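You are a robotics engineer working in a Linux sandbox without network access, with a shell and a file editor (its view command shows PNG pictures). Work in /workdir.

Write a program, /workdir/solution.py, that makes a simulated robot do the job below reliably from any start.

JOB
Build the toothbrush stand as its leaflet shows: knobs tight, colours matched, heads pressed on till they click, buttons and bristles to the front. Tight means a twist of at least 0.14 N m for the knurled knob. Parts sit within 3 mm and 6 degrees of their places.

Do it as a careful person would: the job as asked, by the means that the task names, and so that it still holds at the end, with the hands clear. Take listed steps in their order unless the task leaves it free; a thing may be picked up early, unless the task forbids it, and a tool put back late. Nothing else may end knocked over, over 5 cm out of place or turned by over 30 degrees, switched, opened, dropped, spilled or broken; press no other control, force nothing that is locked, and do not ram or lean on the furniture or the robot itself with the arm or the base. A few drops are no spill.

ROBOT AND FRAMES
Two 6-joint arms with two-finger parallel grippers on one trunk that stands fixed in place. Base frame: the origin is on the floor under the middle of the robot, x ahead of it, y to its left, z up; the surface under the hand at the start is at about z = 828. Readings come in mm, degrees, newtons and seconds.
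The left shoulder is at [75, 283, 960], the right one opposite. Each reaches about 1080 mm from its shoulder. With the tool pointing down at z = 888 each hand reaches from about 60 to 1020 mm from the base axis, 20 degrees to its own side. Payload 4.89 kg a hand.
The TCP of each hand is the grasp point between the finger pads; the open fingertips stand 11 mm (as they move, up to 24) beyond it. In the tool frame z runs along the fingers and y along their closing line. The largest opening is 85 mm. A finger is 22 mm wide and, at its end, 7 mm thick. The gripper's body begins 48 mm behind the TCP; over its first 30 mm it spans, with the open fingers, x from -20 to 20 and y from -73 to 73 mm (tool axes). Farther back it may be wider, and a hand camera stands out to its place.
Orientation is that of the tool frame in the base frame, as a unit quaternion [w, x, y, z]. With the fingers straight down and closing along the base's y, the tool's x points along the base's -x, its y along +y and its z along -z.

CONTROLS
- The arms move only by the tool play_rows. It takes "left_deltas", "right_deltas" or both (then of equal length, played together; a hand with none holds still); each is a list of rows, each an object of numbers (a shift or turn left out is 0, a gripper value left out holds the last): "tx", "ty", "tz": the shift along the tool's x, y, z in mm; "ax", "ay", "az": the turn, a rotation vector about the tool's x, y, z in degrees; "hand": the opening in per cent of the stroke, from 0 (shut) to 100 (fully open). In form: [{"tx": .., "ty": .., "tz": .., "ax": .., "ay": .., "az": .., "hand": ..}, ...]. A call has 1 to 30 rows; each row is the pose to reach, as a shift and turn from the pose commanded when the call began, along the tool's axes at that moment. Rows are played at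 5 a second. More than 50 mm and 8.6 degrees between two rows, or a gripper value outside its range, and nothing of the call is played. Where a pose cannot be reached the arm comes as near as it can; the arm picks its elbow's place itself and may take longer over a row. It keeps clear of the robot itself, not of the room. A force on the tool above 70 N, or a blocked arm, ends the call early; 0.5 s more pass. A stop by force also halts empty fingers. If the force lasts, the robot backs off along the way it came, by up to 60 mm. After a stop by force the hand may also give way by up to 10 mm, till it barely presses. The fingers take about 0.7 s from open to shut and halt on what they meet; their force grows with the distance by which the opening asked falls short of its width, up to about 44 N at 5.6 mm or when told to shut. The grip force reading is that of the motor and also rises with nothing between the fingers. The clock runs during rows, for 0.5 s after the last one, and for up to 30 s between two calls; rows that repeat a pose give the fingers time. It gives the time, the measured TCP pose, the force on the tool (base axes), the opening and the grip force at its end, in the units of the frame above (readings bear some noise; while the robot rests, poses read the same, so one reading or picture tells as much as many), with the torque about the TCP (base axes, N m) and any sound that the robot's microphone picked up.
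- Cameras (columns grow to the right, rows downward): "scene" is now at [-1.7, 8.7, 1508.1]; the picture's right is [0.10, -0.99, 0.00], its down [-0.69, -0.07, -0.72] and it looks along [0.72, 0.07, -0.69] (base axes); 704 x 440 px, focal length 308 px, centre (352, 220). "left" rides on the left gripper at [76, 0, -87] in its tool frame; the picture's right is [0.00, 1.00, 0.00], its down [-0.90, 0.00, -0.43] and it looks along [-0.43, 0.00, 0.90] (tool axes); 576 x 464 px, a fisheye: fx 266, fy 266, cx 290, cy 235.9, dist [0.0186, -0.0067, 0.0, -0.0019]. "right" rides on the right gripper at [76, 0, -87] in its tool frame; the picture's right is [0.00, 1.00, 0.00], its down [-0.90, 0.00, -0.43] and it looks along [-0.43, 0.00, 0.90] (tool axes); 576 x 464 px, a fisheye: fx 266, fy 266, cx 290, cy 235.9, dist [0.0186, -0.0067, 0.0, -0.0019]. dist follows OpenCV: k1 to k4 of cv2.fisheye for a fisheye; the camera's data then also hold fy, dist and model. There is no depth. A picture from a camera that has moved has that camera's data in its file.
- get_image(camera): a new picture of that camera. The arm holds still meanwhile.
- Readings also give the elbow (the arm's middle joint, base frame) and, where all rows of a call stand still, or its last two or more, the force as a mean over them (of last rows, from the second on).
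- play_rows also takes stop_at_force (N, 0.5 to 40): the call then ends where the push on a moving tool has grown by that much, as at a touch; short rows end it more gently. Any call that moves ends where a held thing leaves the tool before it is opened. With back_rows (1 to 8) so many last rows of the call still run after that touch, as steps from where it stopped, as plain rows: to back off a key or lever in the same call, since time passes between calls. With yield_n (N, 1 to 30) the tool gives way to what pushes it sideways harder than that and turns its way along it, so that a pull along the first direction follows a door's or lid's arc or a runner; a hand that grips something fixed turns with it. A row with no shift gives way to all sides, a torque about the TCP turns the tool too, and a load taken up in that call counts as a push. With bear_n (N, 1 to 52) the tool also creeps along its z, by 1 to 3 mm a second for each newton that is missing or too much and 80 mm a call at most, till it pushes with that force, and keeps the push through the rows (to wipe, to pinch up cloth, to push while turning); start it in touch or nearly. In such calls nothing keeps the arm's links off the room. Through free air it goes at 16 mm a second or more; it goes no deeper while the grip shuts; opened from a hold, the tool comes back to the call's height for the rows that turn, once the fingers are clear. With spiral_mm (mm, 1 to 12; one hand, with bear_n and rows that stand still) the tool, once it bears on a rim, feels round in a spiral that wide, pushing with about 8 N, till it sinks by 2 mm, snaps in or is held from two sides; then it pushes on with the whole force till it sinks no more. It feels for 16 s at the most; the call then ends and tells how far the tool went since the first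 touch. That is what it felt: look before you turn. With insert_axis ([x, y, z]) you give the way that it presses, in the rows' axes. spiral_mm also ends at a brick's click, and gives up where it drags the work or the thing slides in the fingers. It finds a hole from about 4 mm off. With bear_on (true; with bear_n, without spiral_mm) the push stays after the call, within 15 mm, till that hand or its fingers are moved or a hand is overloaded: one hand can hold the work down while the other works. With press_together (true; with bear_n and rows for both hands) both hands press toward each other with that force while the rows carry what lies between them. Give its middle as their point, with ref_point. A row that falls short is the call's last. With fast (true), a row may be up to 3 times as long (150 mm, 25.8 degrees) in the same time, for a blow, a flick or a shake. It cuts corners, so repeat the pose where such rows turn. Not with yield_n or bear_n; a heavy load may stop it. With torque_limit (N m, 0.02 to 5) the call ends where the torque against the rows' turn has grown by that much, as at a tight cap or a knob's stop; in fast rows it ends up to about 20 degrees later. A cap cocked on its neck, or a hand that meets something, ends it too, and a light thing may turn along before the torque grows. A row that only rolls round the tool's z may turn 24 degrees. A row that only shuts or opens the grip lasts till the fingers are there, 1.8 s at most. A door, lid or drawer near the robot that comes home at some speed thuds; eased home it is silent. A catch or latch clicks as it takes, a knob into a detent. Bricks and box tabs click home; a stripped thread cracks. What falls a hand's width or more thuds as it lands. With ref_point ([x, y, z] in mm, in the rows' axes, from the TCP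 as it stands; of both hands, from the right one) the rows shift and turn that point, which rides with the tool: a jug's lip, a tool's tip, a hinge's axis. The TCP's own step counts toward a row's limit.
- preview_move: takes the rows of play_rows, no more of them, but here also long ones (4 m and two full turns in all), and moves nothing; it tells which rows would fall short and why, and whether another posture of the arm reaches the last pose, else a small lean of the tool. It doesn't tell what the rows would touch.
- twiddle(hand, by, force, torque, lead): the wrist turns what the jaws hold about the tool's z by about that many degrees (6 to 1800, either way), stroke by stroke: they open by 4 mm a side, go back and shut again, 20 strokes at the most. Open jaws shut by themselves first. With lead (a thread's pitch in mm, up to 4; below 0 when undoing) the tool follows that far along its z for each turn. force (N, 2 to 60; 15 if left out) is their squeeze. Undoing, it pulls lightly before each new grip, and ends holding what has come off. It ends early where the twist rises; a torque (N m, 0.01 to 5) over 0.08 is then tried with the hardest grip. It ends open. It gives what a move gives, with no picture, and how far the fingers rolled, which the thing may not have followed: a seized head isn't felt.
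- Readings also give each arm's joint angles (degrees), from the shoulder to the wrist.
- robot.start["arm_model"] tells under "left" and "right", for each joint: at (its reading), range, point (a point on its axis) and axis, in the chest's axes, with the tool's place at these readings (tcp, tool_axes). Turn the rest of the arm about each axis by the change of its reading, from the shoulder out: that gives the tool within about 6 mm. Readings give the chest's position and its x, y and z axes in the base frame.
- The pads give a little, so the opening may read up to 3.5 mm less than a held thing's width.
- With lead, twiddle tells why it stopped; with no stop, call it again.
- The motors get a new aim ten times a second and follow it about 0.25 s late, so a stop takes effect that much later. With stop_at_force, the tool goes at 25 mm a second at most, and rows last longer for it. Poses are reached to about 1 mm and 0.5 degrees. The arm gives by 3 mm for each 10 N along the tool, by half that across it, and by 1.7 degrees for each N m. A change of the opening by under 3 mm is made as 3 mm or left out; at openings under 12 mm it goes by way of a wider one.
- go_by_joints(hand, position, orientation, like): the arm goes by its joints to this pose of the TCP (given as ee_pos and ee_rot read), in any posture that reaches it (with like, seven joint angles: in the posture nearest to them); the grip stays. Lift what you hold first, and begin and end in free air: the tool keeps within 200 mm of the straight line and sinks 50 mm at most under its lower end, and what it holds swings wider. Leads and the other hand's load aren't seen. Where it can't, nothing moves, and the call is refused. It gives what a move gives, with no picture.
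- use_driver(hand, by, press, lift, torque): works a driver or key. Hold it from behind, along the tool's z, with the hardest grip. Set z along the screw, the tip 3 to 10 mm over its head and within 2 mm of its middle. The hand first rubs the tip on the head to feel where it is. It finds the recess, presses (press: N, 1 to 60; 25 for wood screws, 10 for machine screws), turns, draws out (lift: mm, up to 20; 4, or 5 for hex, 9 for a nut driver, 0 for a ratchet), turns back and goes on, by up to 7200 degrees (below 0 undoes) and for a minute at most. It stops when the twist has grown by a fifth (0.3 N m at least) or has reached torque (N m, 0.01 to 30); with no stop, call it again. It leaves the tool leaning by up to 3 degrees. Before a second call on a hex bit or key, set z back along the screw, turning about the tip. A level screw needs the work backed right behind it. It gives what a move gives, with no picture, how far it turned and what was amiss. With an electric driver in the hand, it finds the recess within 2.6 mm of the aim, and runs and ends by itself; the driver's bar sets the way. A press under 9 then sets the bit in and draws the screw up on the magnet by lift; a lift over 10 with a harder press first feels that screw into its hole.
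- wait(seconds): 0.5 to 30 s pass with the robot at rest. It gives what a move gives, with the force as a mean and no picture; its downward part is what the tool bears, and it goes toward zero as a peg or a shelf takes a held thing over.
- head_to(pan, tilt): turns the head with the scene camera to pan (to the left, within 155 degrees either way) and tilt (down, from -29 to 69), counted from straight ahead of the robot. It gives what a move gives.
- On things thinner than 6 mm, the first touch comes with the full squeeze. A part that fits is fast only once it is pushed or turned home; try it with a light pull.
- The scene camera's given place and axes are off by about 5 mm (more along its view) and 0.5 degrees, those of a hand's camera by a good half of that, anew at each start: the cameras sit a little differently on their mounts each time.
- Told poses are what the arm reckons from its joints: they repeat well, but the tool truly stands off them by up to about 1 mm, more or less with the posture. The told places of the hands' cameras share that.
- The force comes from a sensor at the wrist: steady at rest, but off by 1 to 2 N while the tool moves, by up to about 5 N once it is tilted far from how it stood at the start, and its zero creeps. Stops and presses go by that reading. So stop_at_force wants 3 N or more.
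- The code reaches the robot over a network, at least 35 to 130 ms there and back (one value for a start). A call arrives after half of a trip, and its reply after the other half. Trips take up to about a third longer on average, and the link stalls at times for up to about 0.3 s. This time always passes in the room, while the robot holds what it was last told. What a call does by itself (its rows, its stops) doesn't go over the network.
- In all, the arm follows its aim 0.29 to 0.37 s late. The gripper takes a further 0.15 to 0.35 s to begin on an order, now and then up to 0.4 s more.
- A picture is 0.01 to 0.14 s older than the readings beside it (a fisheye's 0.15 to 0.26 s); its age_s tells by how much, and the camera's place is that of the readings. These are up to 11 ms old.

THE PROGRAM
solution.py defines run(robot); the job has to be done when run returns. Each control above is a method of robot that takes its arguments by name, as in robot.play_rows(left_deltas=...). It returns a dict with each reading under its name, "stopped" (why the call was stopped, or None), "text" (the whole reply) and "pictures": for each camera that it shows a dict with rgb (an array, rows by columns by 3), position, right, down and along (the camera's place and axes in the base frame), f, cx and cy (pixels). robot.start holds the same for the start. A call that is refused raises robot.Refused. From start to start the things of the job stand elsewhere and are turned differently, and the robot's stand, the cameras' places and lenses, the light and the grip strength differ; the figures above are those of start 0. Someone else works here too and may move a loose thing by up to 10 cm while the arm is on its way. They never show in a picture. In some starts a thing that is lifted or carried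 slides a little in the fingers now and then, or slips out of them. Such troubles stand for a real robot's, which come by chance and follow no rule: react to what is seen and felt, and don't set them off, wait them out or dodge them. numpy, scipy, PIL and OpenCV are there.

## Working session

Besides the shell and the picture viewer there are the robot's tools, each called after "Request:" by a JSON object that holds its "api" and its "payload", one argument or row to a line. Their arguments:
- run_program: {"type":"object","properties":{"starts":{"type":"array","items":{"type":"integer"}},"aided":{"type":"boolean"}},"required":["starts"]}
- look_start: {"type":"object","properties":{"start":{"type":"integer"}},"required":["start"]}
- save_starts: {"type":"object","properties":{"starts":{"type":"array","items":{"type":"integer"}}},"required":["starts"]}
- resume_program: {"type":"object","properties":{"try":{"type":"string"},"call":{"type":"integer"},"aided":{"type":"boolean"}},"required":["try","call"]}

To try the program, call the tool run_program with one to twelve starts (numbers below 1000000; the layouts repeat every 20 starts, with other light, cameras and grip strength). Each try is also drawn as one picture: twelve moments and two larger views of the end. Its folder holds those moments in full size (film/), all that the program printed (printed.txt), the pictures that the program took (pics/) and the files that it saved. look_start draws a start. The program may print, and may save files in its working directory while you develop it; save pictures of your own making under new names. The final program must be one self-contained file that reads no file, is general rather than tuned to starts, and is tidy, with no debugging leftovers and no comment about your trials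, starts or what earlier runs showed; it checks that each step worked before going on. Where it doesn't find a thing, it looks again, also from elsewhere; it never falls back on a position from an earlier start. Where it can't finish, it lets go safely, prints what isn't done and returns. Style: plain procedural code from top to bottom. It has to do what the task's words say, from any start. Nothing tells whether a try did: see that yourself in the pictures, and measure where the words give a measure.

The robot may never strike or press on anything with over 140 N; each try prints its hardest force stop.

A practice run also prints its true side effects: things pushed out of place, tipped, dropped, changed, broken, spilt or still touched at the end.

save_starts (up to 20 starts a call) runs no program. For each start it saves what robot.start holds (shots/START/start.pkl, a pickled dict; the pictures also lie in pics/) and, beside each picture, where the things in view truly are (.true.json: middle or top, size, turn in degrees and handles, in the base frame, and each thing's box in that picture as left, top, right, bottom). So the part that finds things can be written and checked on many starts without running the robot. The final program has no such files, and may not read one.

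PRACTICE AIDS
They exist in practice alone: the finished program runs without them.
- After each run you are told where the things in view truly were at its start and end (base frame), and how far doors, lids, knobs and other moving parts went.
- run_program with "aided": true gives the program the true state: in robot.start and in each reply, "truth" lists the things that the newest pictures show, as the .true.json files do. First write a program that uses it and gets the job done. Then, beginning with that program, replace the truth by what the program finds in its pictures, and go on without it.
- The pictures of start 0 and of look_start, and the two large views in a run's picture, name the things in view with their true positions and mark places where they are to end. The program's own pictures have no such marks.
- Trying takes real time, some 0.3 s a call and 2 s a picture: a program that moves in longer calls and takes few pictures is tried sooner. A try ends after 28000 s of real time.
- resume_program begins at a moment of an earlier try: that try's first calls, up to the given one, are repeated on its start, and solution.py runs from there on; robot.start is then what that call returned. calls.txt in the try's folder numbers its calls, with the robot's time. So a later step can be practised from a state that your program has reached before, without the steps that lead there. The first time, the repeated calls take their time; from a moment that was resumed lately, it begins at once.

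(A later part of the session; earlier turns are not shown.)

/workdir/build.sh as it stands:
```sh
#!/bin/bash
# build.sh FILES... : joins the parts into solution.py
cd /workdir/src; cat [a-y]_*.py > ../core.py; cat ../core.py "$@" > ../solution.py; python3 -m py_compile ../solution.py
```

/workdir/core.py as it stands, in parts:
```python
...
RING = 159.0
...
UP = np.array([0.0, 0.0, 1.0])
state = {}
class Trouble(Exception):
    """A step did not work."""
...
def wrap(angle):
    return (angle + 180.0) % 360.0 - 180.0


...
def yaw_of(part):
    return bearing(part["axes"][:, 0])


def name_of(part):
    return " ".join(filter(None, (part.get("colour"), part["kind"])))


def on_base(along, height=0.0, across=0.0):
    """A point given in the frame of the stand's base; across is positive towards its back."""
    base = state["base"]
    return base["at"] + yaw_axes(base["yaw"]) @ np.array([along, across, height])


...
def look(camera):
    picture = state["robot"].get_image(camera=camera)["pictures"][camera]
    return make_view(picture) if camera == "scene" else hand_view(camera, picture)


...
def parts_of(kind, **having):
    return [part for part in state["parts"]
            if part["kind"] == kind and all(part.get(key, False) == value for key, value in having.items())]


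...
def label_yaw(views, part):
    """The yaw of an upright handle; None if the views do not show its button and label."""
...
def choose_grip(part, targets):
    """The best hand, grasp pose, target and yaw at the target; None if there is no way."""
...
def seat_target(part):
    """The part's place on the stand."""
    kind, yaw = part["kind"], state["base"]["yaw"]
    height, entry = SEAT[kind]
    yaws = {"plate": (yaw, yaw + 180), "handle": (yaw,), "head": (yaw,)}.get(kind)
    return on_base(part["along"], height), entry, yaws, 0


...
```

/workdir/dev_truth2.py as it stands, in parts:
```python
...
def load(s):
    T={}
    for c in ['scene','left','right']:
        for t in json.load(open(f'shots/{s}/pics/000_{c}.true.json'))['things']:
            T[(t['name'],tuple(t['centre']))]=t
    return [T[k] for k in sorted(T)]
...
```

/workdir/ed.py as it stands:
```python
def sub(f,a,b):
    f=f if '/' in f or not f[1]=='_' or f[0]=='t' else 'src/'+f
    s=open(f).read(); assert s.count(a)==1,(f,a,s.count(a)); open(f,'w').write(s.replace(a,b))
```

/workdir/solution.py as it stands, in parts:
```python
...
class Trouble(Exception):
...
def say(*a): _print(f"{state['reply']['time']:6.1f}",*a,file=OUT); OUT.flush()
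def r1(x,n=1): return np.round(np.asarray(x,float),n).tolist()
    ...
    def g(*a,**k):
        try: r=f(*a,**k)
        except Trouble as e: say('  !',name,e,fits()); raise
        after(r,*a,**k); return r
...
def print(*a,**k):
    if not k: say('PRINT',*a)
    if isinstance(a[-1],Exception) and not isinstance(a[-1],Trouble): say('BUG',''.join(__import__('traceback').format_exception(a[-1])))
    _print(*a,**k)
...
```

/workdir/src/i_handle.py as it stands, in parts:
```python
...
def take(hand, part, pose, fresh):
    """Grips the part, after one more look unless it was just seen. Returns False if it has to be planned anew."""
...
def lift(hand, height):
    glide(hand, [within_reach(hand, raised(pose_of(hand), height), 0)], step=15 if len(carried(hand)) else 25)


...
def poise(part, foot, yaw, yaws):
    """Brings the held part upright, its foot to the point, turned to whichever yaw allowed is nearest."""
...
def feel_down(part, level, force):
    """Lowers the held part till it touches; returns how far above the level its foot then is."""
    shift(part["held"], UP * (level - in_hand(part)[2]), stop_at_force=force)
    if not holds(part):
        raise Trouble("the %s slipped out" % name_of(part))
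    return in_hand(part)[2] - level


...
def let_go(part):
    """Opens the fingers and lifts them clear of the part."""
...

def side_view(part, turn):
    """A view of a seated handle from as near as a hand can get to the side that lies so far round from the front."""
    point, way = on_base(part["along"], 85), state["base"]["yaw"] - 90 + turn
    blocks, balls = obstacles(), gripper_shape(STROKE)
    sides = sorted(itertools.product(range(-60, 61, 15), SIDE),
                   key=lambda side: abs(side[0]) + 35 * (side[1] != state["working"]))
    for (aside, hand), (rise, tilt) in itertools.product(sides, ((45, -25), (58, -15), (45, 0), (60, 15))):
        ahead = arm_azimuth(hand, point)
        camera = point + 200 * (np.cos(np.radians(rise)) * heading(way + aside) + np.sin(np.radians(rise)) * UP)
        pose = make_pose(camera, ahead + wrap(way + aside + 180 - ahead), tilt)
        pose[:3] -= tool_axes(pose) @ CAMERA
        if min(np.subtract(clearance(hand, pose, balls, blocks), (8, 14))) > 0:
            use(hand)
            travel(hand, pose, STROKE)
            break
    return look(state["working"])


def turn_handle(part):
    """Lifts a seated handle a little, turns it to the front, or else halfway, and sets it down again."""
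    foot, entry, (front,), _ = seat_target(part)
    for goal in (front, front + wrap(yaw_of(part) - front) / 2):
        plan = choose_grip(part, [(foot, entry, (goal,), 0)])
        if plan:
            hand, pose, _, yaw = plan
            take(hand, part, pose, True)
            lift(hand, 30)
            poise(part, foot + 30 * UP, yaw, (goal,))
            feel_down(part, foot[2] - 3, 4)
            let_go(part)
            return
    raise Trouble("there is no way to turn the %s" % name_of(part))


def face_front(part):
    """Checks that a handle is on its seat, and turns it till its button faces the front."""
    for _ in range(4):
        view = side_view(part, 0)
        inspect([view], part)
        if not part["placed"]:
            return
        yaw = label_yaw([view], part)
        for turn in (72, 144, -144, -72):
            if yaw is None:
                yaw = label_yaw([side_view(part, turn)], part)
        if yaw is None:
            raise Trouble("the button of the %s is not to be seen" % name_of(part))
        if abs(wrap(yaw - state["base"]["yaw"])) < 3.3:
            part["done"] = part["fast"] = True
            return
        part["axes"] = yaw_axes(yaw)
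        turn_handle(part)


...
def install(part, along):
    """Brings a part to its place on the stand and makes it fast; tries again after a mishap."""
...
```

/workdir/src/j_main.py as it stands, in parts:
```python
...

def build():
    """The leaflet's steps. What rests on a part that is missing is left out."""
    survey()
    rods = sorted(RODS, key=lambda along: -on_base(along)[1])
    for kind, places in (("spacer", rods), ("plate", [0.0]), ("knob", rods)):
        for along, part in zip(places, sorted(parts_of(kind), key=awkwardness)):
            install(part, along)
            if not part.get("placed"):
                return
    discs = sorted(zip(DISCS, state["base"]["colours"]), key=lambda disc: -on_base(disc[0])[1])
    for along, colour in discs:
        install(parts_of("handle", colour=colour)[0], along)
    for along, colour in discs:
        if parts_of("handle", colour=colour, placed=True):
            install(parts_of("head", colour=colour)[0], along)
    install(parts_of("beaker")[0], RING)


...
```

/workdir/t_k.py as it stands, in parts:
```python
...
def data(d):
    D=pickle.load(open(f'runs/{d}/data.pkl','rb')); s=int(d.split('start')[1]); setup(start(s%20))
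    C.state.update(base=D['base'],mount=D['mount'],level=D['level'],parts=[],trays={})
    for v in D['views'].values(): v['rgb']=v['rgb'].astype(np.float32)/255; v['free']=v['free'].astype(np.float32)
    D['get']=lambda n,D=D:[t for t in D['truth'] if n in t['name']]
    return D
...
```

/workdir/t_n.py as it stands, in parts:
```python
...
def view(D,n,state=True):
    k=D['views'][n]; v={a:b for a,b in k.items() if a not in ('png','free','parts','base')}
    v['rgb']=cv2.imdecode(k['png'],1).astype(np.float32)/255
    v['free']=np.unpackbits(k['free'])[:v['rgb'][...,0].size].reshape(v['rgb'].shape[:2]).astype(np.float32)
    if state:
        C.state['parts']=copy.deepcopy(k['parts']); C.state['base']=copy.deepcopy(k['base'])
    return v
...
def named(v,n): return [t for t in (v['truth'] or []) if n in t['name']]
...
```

```bash
cd /workdir; cat src/h_plan.py; cat src/e_world.py
```

```text
# ---------------------------------------------------------------- choosing a grip
# A grip is the foot and the axes of a part in the tool frame. A target is the point where the
# foot is to end, how far above it the way down begins, the yaws allowed (None: any) and the
# part's lean (0: it stands; 90 either way: it lies, and the yaws are the tool's).

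def by_web(part):
    """A plate whose edges can't be got at is taken by the web between two holes."""
    return part["kind"] == "plate" and bool(part.get("cramped"))


def grasp_of(part):
    return WEB_GRASP if by_web(part) else GRASP[part["kind"]]


def wide(part):
    """The opening with which the fingers pass the part."""
    usual = 14 if part["kind"] in ("handle", "head") else 18
    return grasp_of(part)[2] + (21 if by_web(part) else 9 if part.get("cramped") else usual)


def grasps(part):
    """The poses from which the part could be taken, each with how awkward it is."""
    kind, at, axes = part["kind"], part["at"], part["axes"]
    height, depth, width = grasp_of(part)
    radius, length = SIZE[kind]
    lying = abs(axes[2, 2]) < 0.7
    if by_web(part):
        options = [((0, 0, height), abs(tilt) / 4, bearing(way * axes[:, 1]), tilt - np.degrees(np.arcsin(way * axes[2, 1])))
                   for way in (-1, 1) for tilt in (0, -10, 10, -20, 20)]
    elif kind == "plate":
        options = [((along, 0, height), abs(along) / 40, bearing(way * axes[:, 0]),
                    tilt - np.degrees(np.arcsin(way * axes[2, 0])))
                   for along in (0, -45, 45, -70, 70) for way in (-1, 1) for tilt in (0, -10, 10) if abs(axes[2, 1]) < 0.2]
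    elif upright(part):
        row = yaw_of(part) if kind == "head" else rim_through(part)  # the fingers have to close along this
        yaws = yaw_of(part) + np.arange(0, 360, 15) if row is None else (row - 90, row + 90)
        tilts = (0, -10, 10, -20, 20, -30, 30, -38) + (38, 46) * part.get("cramped", False)
        options = [((0, 0, height), 0, yaw, tilt) for tilt in tilts for yaw in yaws]
    elif lying:
        options = [((0, 0, height), number, bearing(way * axes[:, 2]), tilt) for way in (-1, 1)
                   for number, height in enumerate(FALLEN_GRASPS[kind]) for tilt in range(-35, 56, 10)]
    else:
        options = [((0, 0, length - height), 0, yaw, tilt) for yaw in range(0, 360, 30) for tilt in (-35, 55)]
    beyond = fingertip(width) - depth if kind == "plate" or upright(part) else 2.0
    floor = floor_under(middle_of(part))
    asides = (0, -5, 5) if part.get("cramped") and kind != "plate" else (0,)  # how far off the pads' middle the part may be
    for offset, cost, yaw, tilt in options:
        point = at + axes @ offset
        corner = beyond * np.cos(np.radians(tilt)) + 11 * abs(np.sin(np.radians(tilt)))
        point[2] = corner + max(floor + 2.5, point[2] - (3 + 0.45 * radius if lying else corner))
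        for yaw, aside in itertools.product(wrap(yaw) + np.array([-360, 0, 360]), asides):
            if abs(yaw) < 200:
                pose = make_pose(point + aside * heading(yaw), yaw, tilt)
                pose[:3] -= (fingertip(width) - beyond) * tool_axes(pose)[:, 2]
                yield pose, cost + (not lying) * abs(tilt) / 15 + (yaw / 100) ** 2 + abs(aside) / 5


def grip_at(part, place, axes):
    return axes.T @ (part["at"] - place), axes.T @ part["axes"]


def pose_for(grip, foot, yaw, lean=0.0):
    """The pose with that yaw in which the gripped part stands upright, or leans, with its foot at the point."""
    offset, axes = grip
    pose = make_pose(foot, yaw, wrap(np.degrees(np.arctan2(axes[0, 2], -axes[2, 2])) + lean))
    pose[:3] -= tool_axes(pose) @ offset
    return pose


def tool_yaws(grip, yaws):
    """The tool's yaws that give the gripped part one of the yaws allowed."""
    if yaws is None:
        return np.arange(-180.0, 181.0, 15.0)
    own = bearing(tool_axes(pose_for(grip, np.zeros(3), 0)) @ grip[1][:, 0])
    options = np.add.outer(wrap(np.array(yaws) - own), (-360, 0, 360)).ravel()
    return options[np.abs(options) < 200]


def rating(hand, pose, rise, balls, blocks):
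    """What it costs in reach, room and tilt to come down on a pose; infinite if it can't be done."""
    spare = min(arm_shape(hand, pose)[0], arm_shape(hand, raised(pose, rise))[0])
    if abs(pose[4]) > 70 or spare < 2 or clearance(hand, pose, balls, blocks)[1] < 1.5:
        return np.inf
    gap = min(clearance(hand, raised(pose, height), balls, blocks)[1] for height in (12, 40))
    return np.inf if gap < 3 else max(0, 25 - spare) / 15 + max(0, 14 - gap) / 3 + (pose[4] / 42) ** 2


def clear_height(part, pose):
    """How far above a grasp the fingertips are clear of the part's top."""
    radius, height = SIZE[part["kind"]]
    top = middle_of(part)[2] + max(height / 2 * abs(part["axes"][2, 2]), radius)
    return max(30.0, top + 42 - pose[2])


def best_placing(hand, part, grip, targets, blocks, start_yaw, limit=np.inf):
    """The cheapest way to bring a gripped part to one of the targets: cost, target, tool yaw."""
    best = (limit, None, None)
    for number, (foot, rise, yaws, lean) in enumerate(targets):
        balls = gripper_shape(wide(part))
        if lean:
            balls = np.r_[balls, load_shape(dict(part, grip=grip))]
        options = [(0.15 * number + (yaw / 100) ** 2 + abs(yaw - start_yaw) / 200, yaw)
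                   for yaw in (yaws if lean else tool_yaws(grip, yaws))]
        for cost, yaw in sorted(options):
            if cost < best[0]:
                cost += rating(hand, pose_for(grip, foot, yaw, lean), rise + 12, balls, blocks)
                best = min(best, (cost, targets[number], yaw), key=lambda option: option[0])
    return best


def times_tried(part, pose):
    """How often the part has been reached for in much this way."""
    return sum(np.linalg.norm(pose[:3] - tried[:3]) < 12 and abs(wrap(2 * (pose[3] - tried[3]))) < 50
               and abs(pose[4] - tried[4]) < 15 for tried in part.get("tried", ()))


def choose_grip(part, targets):
    """The best hand, grasp pose, target and yaw at the target; None if there is no way."""
    blocks = obstacles([part])
    options = [(cost + 0.8 * (hand != state["working"]) + 3 * times_tried(part, pose), hand, pose)
               for pose, cost in grasps(part) for hand in state["mount"]]
    best, plan, hopeless = np.inf, None, set()
    for cost, hand, pose in sorted(options, key=lambda option: option[0]):
        if cost >= best:
            break
        if (hand, pose[4]) in hopeless:
            continue
        cost += rating(hand, pose, clear_height(part, pose), gripper_shape(wide(part)), blocks)
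        if cost < best:
            grip = grip_at(part, pose[:3], tool_axes(pose))
            more, target, yaw = best_placing(hand, part, grip, targets, blocks, pose[3], best - cost)
            if target is not None:
                best, plan = cost + more, (hand, pose, target, yaw)
            elif plan is None and part["kind"] in ("spacer", "knob", "beaker") and upright(part):
                hopeless.add((hand, pose[4]))
    return plan


def pressing_pose(hand, point):
    """Where the hand's shut fingers can hold the tray down, as near the point as may be."""
    blocks = obstacles()
    spots = level_grid(point, 140, 140, 10.0).reshape(-1, 3)
    spots[:, 2] = floor_under(spots)
    spots = spots[(spots[:, 2] == state["table"] + TRAY_FLOOR) & (distances(spots + UP * 16, blocks).min(0) > 12)]
    for spot in sorted(spots, key=lambda spot: np.linalg.norm(spot - point)):
        outward = bearing(spot - state["shoulder"][hand])
        for tilt, turn in itertools.product((0, -20, -35, -43, -50), (0, -15, 15)):
            pose = make_pose(spot + UP * (4 - 11 * np.sin(np.radians(tilt))), outward + turn, tilt)
            pose[:3] -= fingertip(0) * tool_axes(pose)[:, 2]
            if rating(hand, pose, 40, gripper_shape(0), blocks) < np.inf:
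                return pose
    raise Trouble("there is no way to hold the tray down")


def seat_target(part):
    """The part's place on the stand."""
    kind, yaw = part["kind"], state["base"]["yaw"]
    height, entry = SEAT[kind]
    yaws = {"plate": (yaw, yaw + 180), "handle": (yaw,), "head": (yaw,)}.get(kind)
    return on_base(part["along"], height), entry, yaws, 0


def free_spots(part, reach):
    """Places on the counter or in the dark tray for a part that reaches so far to either side, each with its merit."""
    left, right = (state["trays"][hand]["at"] for hand in ("left", "right"))
    blocks = np.r_[obstacles([part]), [tray_block("right")]]
    spots = level_grid((left + right) / 2 - (40, 0, 0), 80, 400, 20.0).reshape(-1, 3)
    spots[:, 2] = floor_under(spots)
    spots = spots[spots[:, 2] < state["table"] + TRAY_FLOOR + 1]
    points = (spots[:, None] + np.linspace(-reach, reach, 7)).reshape(-1, 3)
    room, inside = (gaps.reshape(-1, 7).min(1) - SIZE[part["kind"]][0]
                    for gaps in (room_at(points, blocks), points[:, 0] - state["edge"]))
    merit = np.minimum(room, 45) + np.minimum(inside, 45) - 0.08 * np.abs(spots[:, 1])
    return [(merit[number], spots[number]) for number in np.flatnonzero((room > 12) & (inside > 15))]


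def standing_targets(part):
    """Free places where the part can be stood, to be taken up again in another way."""
    plate, targets = part["kind"] == "plate", []
    options = [(merit, spot, (yaw, yaw + 180) if plate else None) for yaw in (range(0, 180, 15) if plate else [0])
               for merit, spot in free_spots(part, 100 * plate * heading(yaw))]
    for _, spot, yaws in sorted(options, key=lambda option: -option[0]):
        if len(targets) < 8 and all(np.linalg.norm(spot - target[0]) > 35 for target in targets):
            targets.append((spot, 15.0, yaws, 0))
    return targets


def lying_targets(part):
    """Free places where the part can be laid so that a hand can then take it from its top end and stand it up."""
    (radius, length), blocks, targets = SIZE[part["kind"]], obstacles([part]), []
    options = [(merit - 20 * heading(way)[0], spot, way) for way in range(90, 271, 30)
               for merit, spot in free_spots(part, heading(way) * (length / 2 - 0.5 * radius))]
    for _, spot, way in sorted(options, key=lambda option: -option[0])[:80]:
        laid = dict(part, at=spot + UP * radius - heading(way) * length / 2, axes=lying_axes(way), cramped=False)
        steep = [pose for pose, cost in grasps(laid) if tool_axes(pose)[:, 2] @ heading(way) < -0.5]
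        if len(targets) < 24 and any(rating(hand, pose, 40, gripper_shape(wide(laid)), blocks) < np.inf
                                     for pose in steep[:10] for hand in SIDE):
            targets += [(laid["at"] + UP * 4, 15.0, (wrap(way + 90 - lean),), lean) for lean in (-90, 90)]
    return targets


# ---------------------------------------------------------------- what stands where
# A part is a dict: kind, colour, at (the middle of its foot), axes (x along the stand's row, z its
# own axis) and, as the job goes on: along (its place on the base), held (by which hand), grip,
# lost, fallen, placed (on its seat), fast (pressed home or turned right) and done.

def parts_of(kind, **having):
    return [part for part in state["parts"]
            if part["kind"] == kind and all(part.get(key, False) == value for key, value in having.items())]


def part_blocks(part):
    radius, height = SIZE[part["kind"]]
    at, axes = part["at"], part["axes"]
    if part["kind"] == "plate":
        return [block(at + axes[:, 2] * height / 2, (120, radius, height / 2), axes=axes)]
    if part["kind"] == "handle":
        return [post(at, radius, 116, axes), post(at, 11, 130, axes), post(at, 2.5, height, axes)]
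    if part["kind"] == "head":
        return [post(at, radius, height, axes), block(at + axes @ (0, -6, 61), (7, 5, 7), axes=axes)]
    return [post(at, radius, height, axes)]


def load_shape(part):
    """Balls that cover a held part, in the tool frame."""
    radius, height = SIZE[part["kind"]]
    if part["kind"] == "plate":
        points, radius = [(x, y, 4) for x in range(-115, 116, 10) for y in (-19, 0, 19)], 5.0
    else:
        points = [(0, 0, z) for z in np.linspace(0.7 * radius, height - radius, int(height / radius) + 1)]
    offset, axes = part["grip"]
    return np.c_[offset + np.array(points) @ axes.T, np.full(len(points), radius)]


def base_block():
    return block(on_base(36, -BASE_THICK / 2), (162, 45, BASE_THICK / 2), state["base"]["yaw"])


def tray_block(hand):
    tray = state["trays"][hand]
    return block(tray["at"], TRAY_HALF + (100,), tray["yaw"])


def floor_under(points):
    """The height of the counter, tray floor, base or fitted plate under the points."""
    flat = np.reshape(points, (-1, 3)) * (1, 1, 0) + UP * (state["table"] + 1)
    floor = np.full(len(flat), state["table"])
    supports = [(tray_block(hand), TRAY_FLOOR) for hand in state["trays"]]
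    supports.append((base_block(), BASE_THICK))
    if parts_of("plate", placed=True):
        supports.append((block(on_base(0), (120, 24, 50), state["base"]["yaw"]), BASE_THICK + SEAT["handle"][1]))
    for support, height in supports:
        floor[distances(flat, support[None])[0] < 0] = state["table"] + height
    return floor.reshape(np.shape(points)[:-1])


def rim_through(part):
    """The yaw of the tray's rim that the part is wedged on, or None if it stands free."""
    tray = state["trays"]["left"]
    beyond = np.abs((part["at"] - tray["at"]) @ yaw_axes(tray["yaw"]))[:2] - TRAY_HALF
    if part["kind"] == "spacer" and upright(part) and -6.5 < beyond.max() < 3:
        return tray["yaw"] + 90 * (beyond[0] > beyond[1])
    return None


def other(hand):
    return "right" if hand == "left" else "left"


BEHIND_TRAY = {"left": ((-65, 265), (235, 100, 215)), "right": ((110, 190), (190, 50, 90))}


def obstacles(without=()):
    """What the hands keep clear of: all that is known, and the room behind and beside the trays."""
    table = state["table"]
    blocks = [block((900, 0, table - 200), (520, 1500, 200))]
    if "base" in state:
        blocks += [base_block(), post(on_base(RING), 32, 5)] + [post(on_base(along), 3, ROD_HEIGHT) for along in RODS]
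        blocks += [post(on_base(along), 3, 9) for along in DISCS] + state["holders"] + state["busy"]
    for part in state["parts"]:
        if "at" in part and not part.get("held") and not any(part is left_out for left_out in without):
            blocks += part_blocks(part)
    for hand, tray in state["trays"].items():
        axes = yaw_axes(tray["yaw"])
        for centre, half in (((-128, 0), (2, 100, TRAY_RIM)), ((128, 0), (2, 100, TRAY_RIM)),
                             ((0, -98), (130, 2, TRAY_RIM)), ((0, 98), (130, 2, TRAY_RIM)),
                             ((0, 0), TRAY_HALF + (TRAY_FLOOR,)), ((0, 330), (320, 100, 215)), BEHIND_TRAY[hand]):
            blocks.append(block(tray["at"] + axes[:, :2] @ centre, half, axes=axes))
        if "room" in tray:  # this tray has two pegs and two rests for the plate; the leaflet leans back beside it
            blocks += [post(tray["at"] + axes @ (-90, across, 0), 3.5, TRAY_RIM) for across in (-55, 0)]
            blocks += [block(tray["at"] + axes @ (along, 64, 0), (5, 28, TRAY_RIM), axes=axes) for along in (-70, 70)]
            leaning = axes @ Rotation.from_euler("x", 90 - LEAFLET_LEAN, degrees=True).as_matrix()
            middle = tray["at"] + axes @ (-200 - tray["room"], -130, 0) + leaning @ (0, 148, -90)
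            blocks.append(block(middle, (200, 148, 90), axes=leaning))
    return np.array(blocks)


def room_at(points, blocks):
    """How far points on the floor are from whatever stands up from it."""
    standing = blocks[blocks[:, 2] + blocks[:, 14] > state["table"] + TRAY_FLOOR + 1]
    return distances(points + UP * 12, standing).min(0)


def park(hand):
    travel(hand, make_pose((380, 400 * SIDE[hand], state["table"] + 320), 0))


def use(hand):
    """Gets the other hand out of the way."""
    if state["working"] != hand:
        park(other(hand))
        state["working"] = hand


def viewpoint(hand, point, distance, yaw, tilt=0.0):
    """A free pose within reach whose tool points at the point from about that far away."""
    pose = make_pose(point, yaw, tilt)
    pose[:3] -= distance * tool_axes(pose)[:, 2]
    blocks = obstacles()
    balls = np.r_[gripper_shape(STROKE), carried(hand)]
    for height in range(0, 260, 15):
        tried = within_reach(hand, raised(pose, height), 25)
        if clearance(hand, tried, balls, blocks)[1] > 22:
            break
    return tried


def look_around(hand, point, looks):
    """Views of a point; each look is a yaw (inwards for either hand), a tilt and a distance."""
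    use(hand)
    views = []
    for yaw, tilt, distance in looks:
        pose = viewpoint(hand, point, distance, yaw * SIDE[hand], tilt)
        if arm_shape(hand, pose)[0] > 0:
            travel(hand, pose, None if len(carried(hand)) else STROKE)
            views.append(look(hand))
    if not views:
        raise Trouble("the %s hand cannot look there" % hand)
    return views
```

```bash
cd /workdir; cat > t_y.py <<'E'
import sys,glob,numpy as np
from multiprocessing import Pool
def job(d):
    from t_n import load,view,C,named
    try: D=load(d.split('/')[1])
    except Exception as e: return []
    ns=[n for n,k in enumerate(D['views']) if k['tag']=='side_view/face_front']
    if not ns: return []
    n=ns[-1]; v=view(D,n); out=[]; me=C.state['parts'][D['views'][n]['part']]
    for p in C.parts_of('handle',placed=True):
        t=named(v,p['colour']+' brush handle')
        if not t: continue
        y=C.label_yaw([v],p)
        out.append((d,abs(p['along']-me['along']),p['colour'],None if y is None else C.wrap(y-t[0]['yaw'])))
    return out
if __name__=='__main__':
    ds=sorted(sum([glob.glob(f'runs/{p}_start*') for p in sys.argv[1:]],[]))
    R=sum(Pool(4).map(job,ds),[])
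    for off in (0,45,90,135):
        e=[r[3] for r in R if r[1]==off]; g=np.array([x for x in e if x is not None])
        print(off,len(e),'none',len(e)-len(g),'mean %.2f sd %.2f'%(g.mean(),g.std()),'worst',np.round(sorted(g,key=abs)[-5:],1))
    print([r[:3] for r in R if r[3] is None or abs(r[3])>2.5])
E
time python3 t_y.py 026 027 028 029 030 031 032 040
```

```text
0 35 none 1 mean 0.23 sd 0.66 worst [ 1.1 -1.2  1.3 -1.3 -1.4]
45 35 none 0 mean -0.12 sd 0.73 worst [ 1.2  1.2 -1.3  1.4  1.8]
90 33 none 2 mean -0.76 sd 0.97 worst [-1.7 -1.8 -1.9 -2.3 -2.6]
135 33 none 2 mean 0.12 sd 0.78 worst [ 1.1 -1.4  1.5  1.7 -1.8]
[('runs/029_start137', 135.0, 'orange'), ('runs/029_start138', 135.0, 'orange'), ('runs/029_start145', 90.0, 'green'), ('runs/040_start224', 0.0, 'orange'), ('runs/040_start225', 90.0, 'green'), ('runs/040_start227', 90.0, 'pink')]
real	0m7.195s
user	0m11.140s
sys	0m2.023s
```

```bash
cd /workdir; cp -r src old/src16; grep -n "label\|side_view\|PRINT" runs/040_start224/out.txt | cut -c1-150; cat > /tmp/e.py <<'E'
from ed import sub
sub('i_handle.py','''def side_view(part, turn):
    """A view of a seated handle from as near as a hand can get to the side that lies so far round from the front."""
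    point, way = on_base(part["along"], 85), state["base"]["yaw"] - 90 + turn''','''def side_view(along, turn):
    """A view of the handles there, from as near as a hand can get to the side that lies so far round from the front."""
    point, way = on_base(along, 85), state["base"]["yaw"] - 90 + turn''')
sub('i_handle.py','''def turn_handle(part):
    """Lifts a seated handle a little, turns it to the front, or else halfway, and sets it down again."""
    foot, entry, (front,), _ = seat_target(part)
    for goal in (front, front + wrap(yaw_of(part) - front) / 2):
        plan = choose_grip(part, [(foot, entry, (goal,), 0)])
        if plan:
            hand, pose, _, yaw = plan
            take(hand, part, pose, True)
            lift(hand, 30)
            poise(part, foot + 30 * UP, yaw, (goal,))
            feel_down(part, foot[2] - 3, 4)
            let_go(part)
            return
    raise Trouble("there is no way to turn the %s" % name_of(part))
''','''def turn_handle(part):
    """Turns a seated handle to the front, or else halfway: lifted a little or, if its head is on, by that."""
    foot, entry, (front,), _ = seat_target(part)
    rise = 30
    for head in parts_of("head", colour=part["colour"], placed=True):
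        part, foot, rise = dict(head, axes=part["axes"], tried=[]), head["at"], 0
    for goal in (front, front + wrap(yaw_of(part) - front) / 2):
        plan = choose_grip(part, [(foot, entry, (goal,), 0)])
        if plan:
            hand, pose, _, yaw = plan
            take(hand, part, pose, True)
            lift(hand, rise)
            poise(part, foot + rise * UP, yaw, (goal,))
            feel_down(part, foot[2] - 3, 4)
            let_go(part)
            return
    raise Trouble("there is no way to turn the %s" % name_of(part))
''')
sub('i_handle.py','view = side_view(part, 0)','view = side_view(part["along"], 0)')
sub('i_handle.py','label_yaw([side_view(part, turn)], part)','label_yaw([side_view(part["along"], turn)], part)')
sub('j_main.py','''def build():''','''def check_handles():
    """Looks at the handles from the front, and sees to any that the work since has turned."""
    view = side_view(0.0, 0)
    for handle in parts_of("handle", done=True):
        yaw = label_yaw([view], handle)
        if yaw is None or abs(wrap(yaw - state["base"]["yaw"])) > 4.2:
            handle.update(done=False, fast=False)
            install(handle, handle["along"])


def build():''')
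sub('j_main.py','''            install(parts_of("head", colour=colour)[0], along)
    install(parts_of("beaker")[0], RING)
''','''            check_handles()
            install(parts_of("head", colour=colour)[0], along)
    install(parts_of("beaker")[0], RING)
    check_handles()
''')
E
python3 /tmp/e.py; tail -3 runs/040_start230/calls.txt; cat > src/z_res.py <<'E'
def tt(h):
    look(h); T={t['name']:t for t in state['LT']}
    return ' '.join(f"{a[:3]}{a[-4:]}:{r1(t['centre'])},{t['yaw']}/{t['tilt']}" for a,t in T.items() if any(w in a for w in('handle','head','base')) and 'tray' not in a)
def build():
    D=pickle.load(open('/workdir/runs/040_start230/data.pkl','rb')); k=D['views'][-1]
    state.update(mount=D['mount'],trays=D['trays'],table=D['table'],base=k['base'],parts=k['parts'],working=k['hand'],edge=D['edge'],holders=D['holders'])
    parts_of('beaker')[0].update(done=True)
    check_handles()
    say(tt(state['working']))
E
./build.sh dev.txt z_res.py
```

```text
128: 544.7  label 2.4 err [-0.4, 0.2, -0.3] yaw -0.3 lean 0.0/0 v46
138: 579.4  label -0.9 err [-1.3, -0.1, -0.3] yaw 0.5 lean 0.0/0 v49
149: 623.1  label -1.9 err [-0.7, -0.6, -0.3] yaw 0.4 lean 0.0/0 v52
159: 654.7  label -3.5 err [-0.4, -0.4, -0.3] yaw -0.1 lean 0.0/0 v55
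165: 677.3  label -2.1 err [0.6, -1.3, -0.3] yaw 0.2 lean 0.0/0 v56
253: 885.1 PRINT The stand is built.
363 811.0 s play_rows
364 811.1 s get_image
365 814.7 s play_rows
```

Request:
{"api": "resume_program", "payload": {
  "try": "040_start230",
  "call": 364,
  "aided": true
}}

```text
start 230: the program ran to its end; ended at 1642 s after 474 calls; force stops 0; side effects: none; picture: runs/042_start230/film.png
truly, at the start (base frame, mm): toothbrush stand base middle [697.0, 88.0, 876.0], turned -90.0 degrees; spacer tube middle [624.0, 465.0, 859.0], turned -120.0 degrees; spacer tube middle [716.0, 520.0, 859.0], turned 86.0 degrees; bamboo rack plate middle [775.0, 403.0, 850.0], turned -90.0 degrees; rinsing beaker middle [679.0, 312.0, 874.0], turned 40.0 degrees; blue brush handle middle [762.0, -291.0, 907.0], turned -95.0 degrees; pink brush handle middle [773.0, -167.0, 907.0], turned -95.0 degrees; green brush handle middle [757.0, -353.0, 907.0], turned -95.0 degrees; orange brush handle middle [768.0, -229.0, 907.0], turned -95.0 degrees; knurled knob middle [655.0, 432.0, 841.0], turned -90.0 degrees; knurled knob middle [710.0, 433.0, 841.0], turned -90.0 degrees; blue brush head middle [671.0, -221.0, 866.0], turned -95.0 degrees; pink brush head middle [661.0, -345.0, 866.0], turned -95.0 degrees; green brush head middle [676.0, -159.0, 866.0], turned -95.0 degrees; orange brush head middle [666.0, -283.0, 866.0], turned -95.0 degrees; toothbrush tray middle [715.0, -256.0, 841.0], turned -95.0 degrees
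truly, at the end (base frame, mm): toothbrush stand base middle [699.0, 88.0, 876.0], turned -91.0 degrees; spacer tube middle [700.0, 230.0, 877.0], turned -121.0 degrees; spacer tube middle [698.0, 18.0, 877.0], turned 29.0 degrees; bamboo rack plate middle [699.0, 124.0, 909.0], turned -91.0 degrees; rinsing beaker middle [697.0, -35.0, 892.0], turned 71.0 degrees; blue brush handle middle [701.0, 191.0, 925.0], turned -90.0 degrees; pink brush handle middle [700.0, 146.0, 925.0], turned -91.0 degrees; green brush handle middle [700.0, 102.0, 925.0], turned -93.0 degrees; orange brush handle middle [698.0, 56.0, 925.0], turned -85.0 degrees; knurled knob middle [698.0, 18.0, 922.0], turned -92.0 degrees; knurled knob middle [700.0, 230.0, 922.0], turned -89.0 degrees; blue brush head middle [699.0, 191.0, 1014.0], turned -90.0 degrees; pink brush head middle [698.0, 146.0, 1014.0], turned -92.0 degrees; green brush head middle [698.0, 102.0, 1014.0], turned -95.0 degrees; orange brush head middle [696.0, 56.0, 1015.0], turned -95.0 degrees
Mishap: the orange handle is not seen to be home
Mishap: the orange handle is not seen to be home
Mishap: the orange handle is not seen to be home
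Mishap: the orange handle is not seen to be home
Mishap: the orange handle is not seen to be home
Mishap: the orange handle is not seen to be home
Mishap: the orange handle is not seen to be home
Mishap: the orange handle is not seen to be home
Mishap: the orange handle is not seen to be home
Not done: orange handle
```

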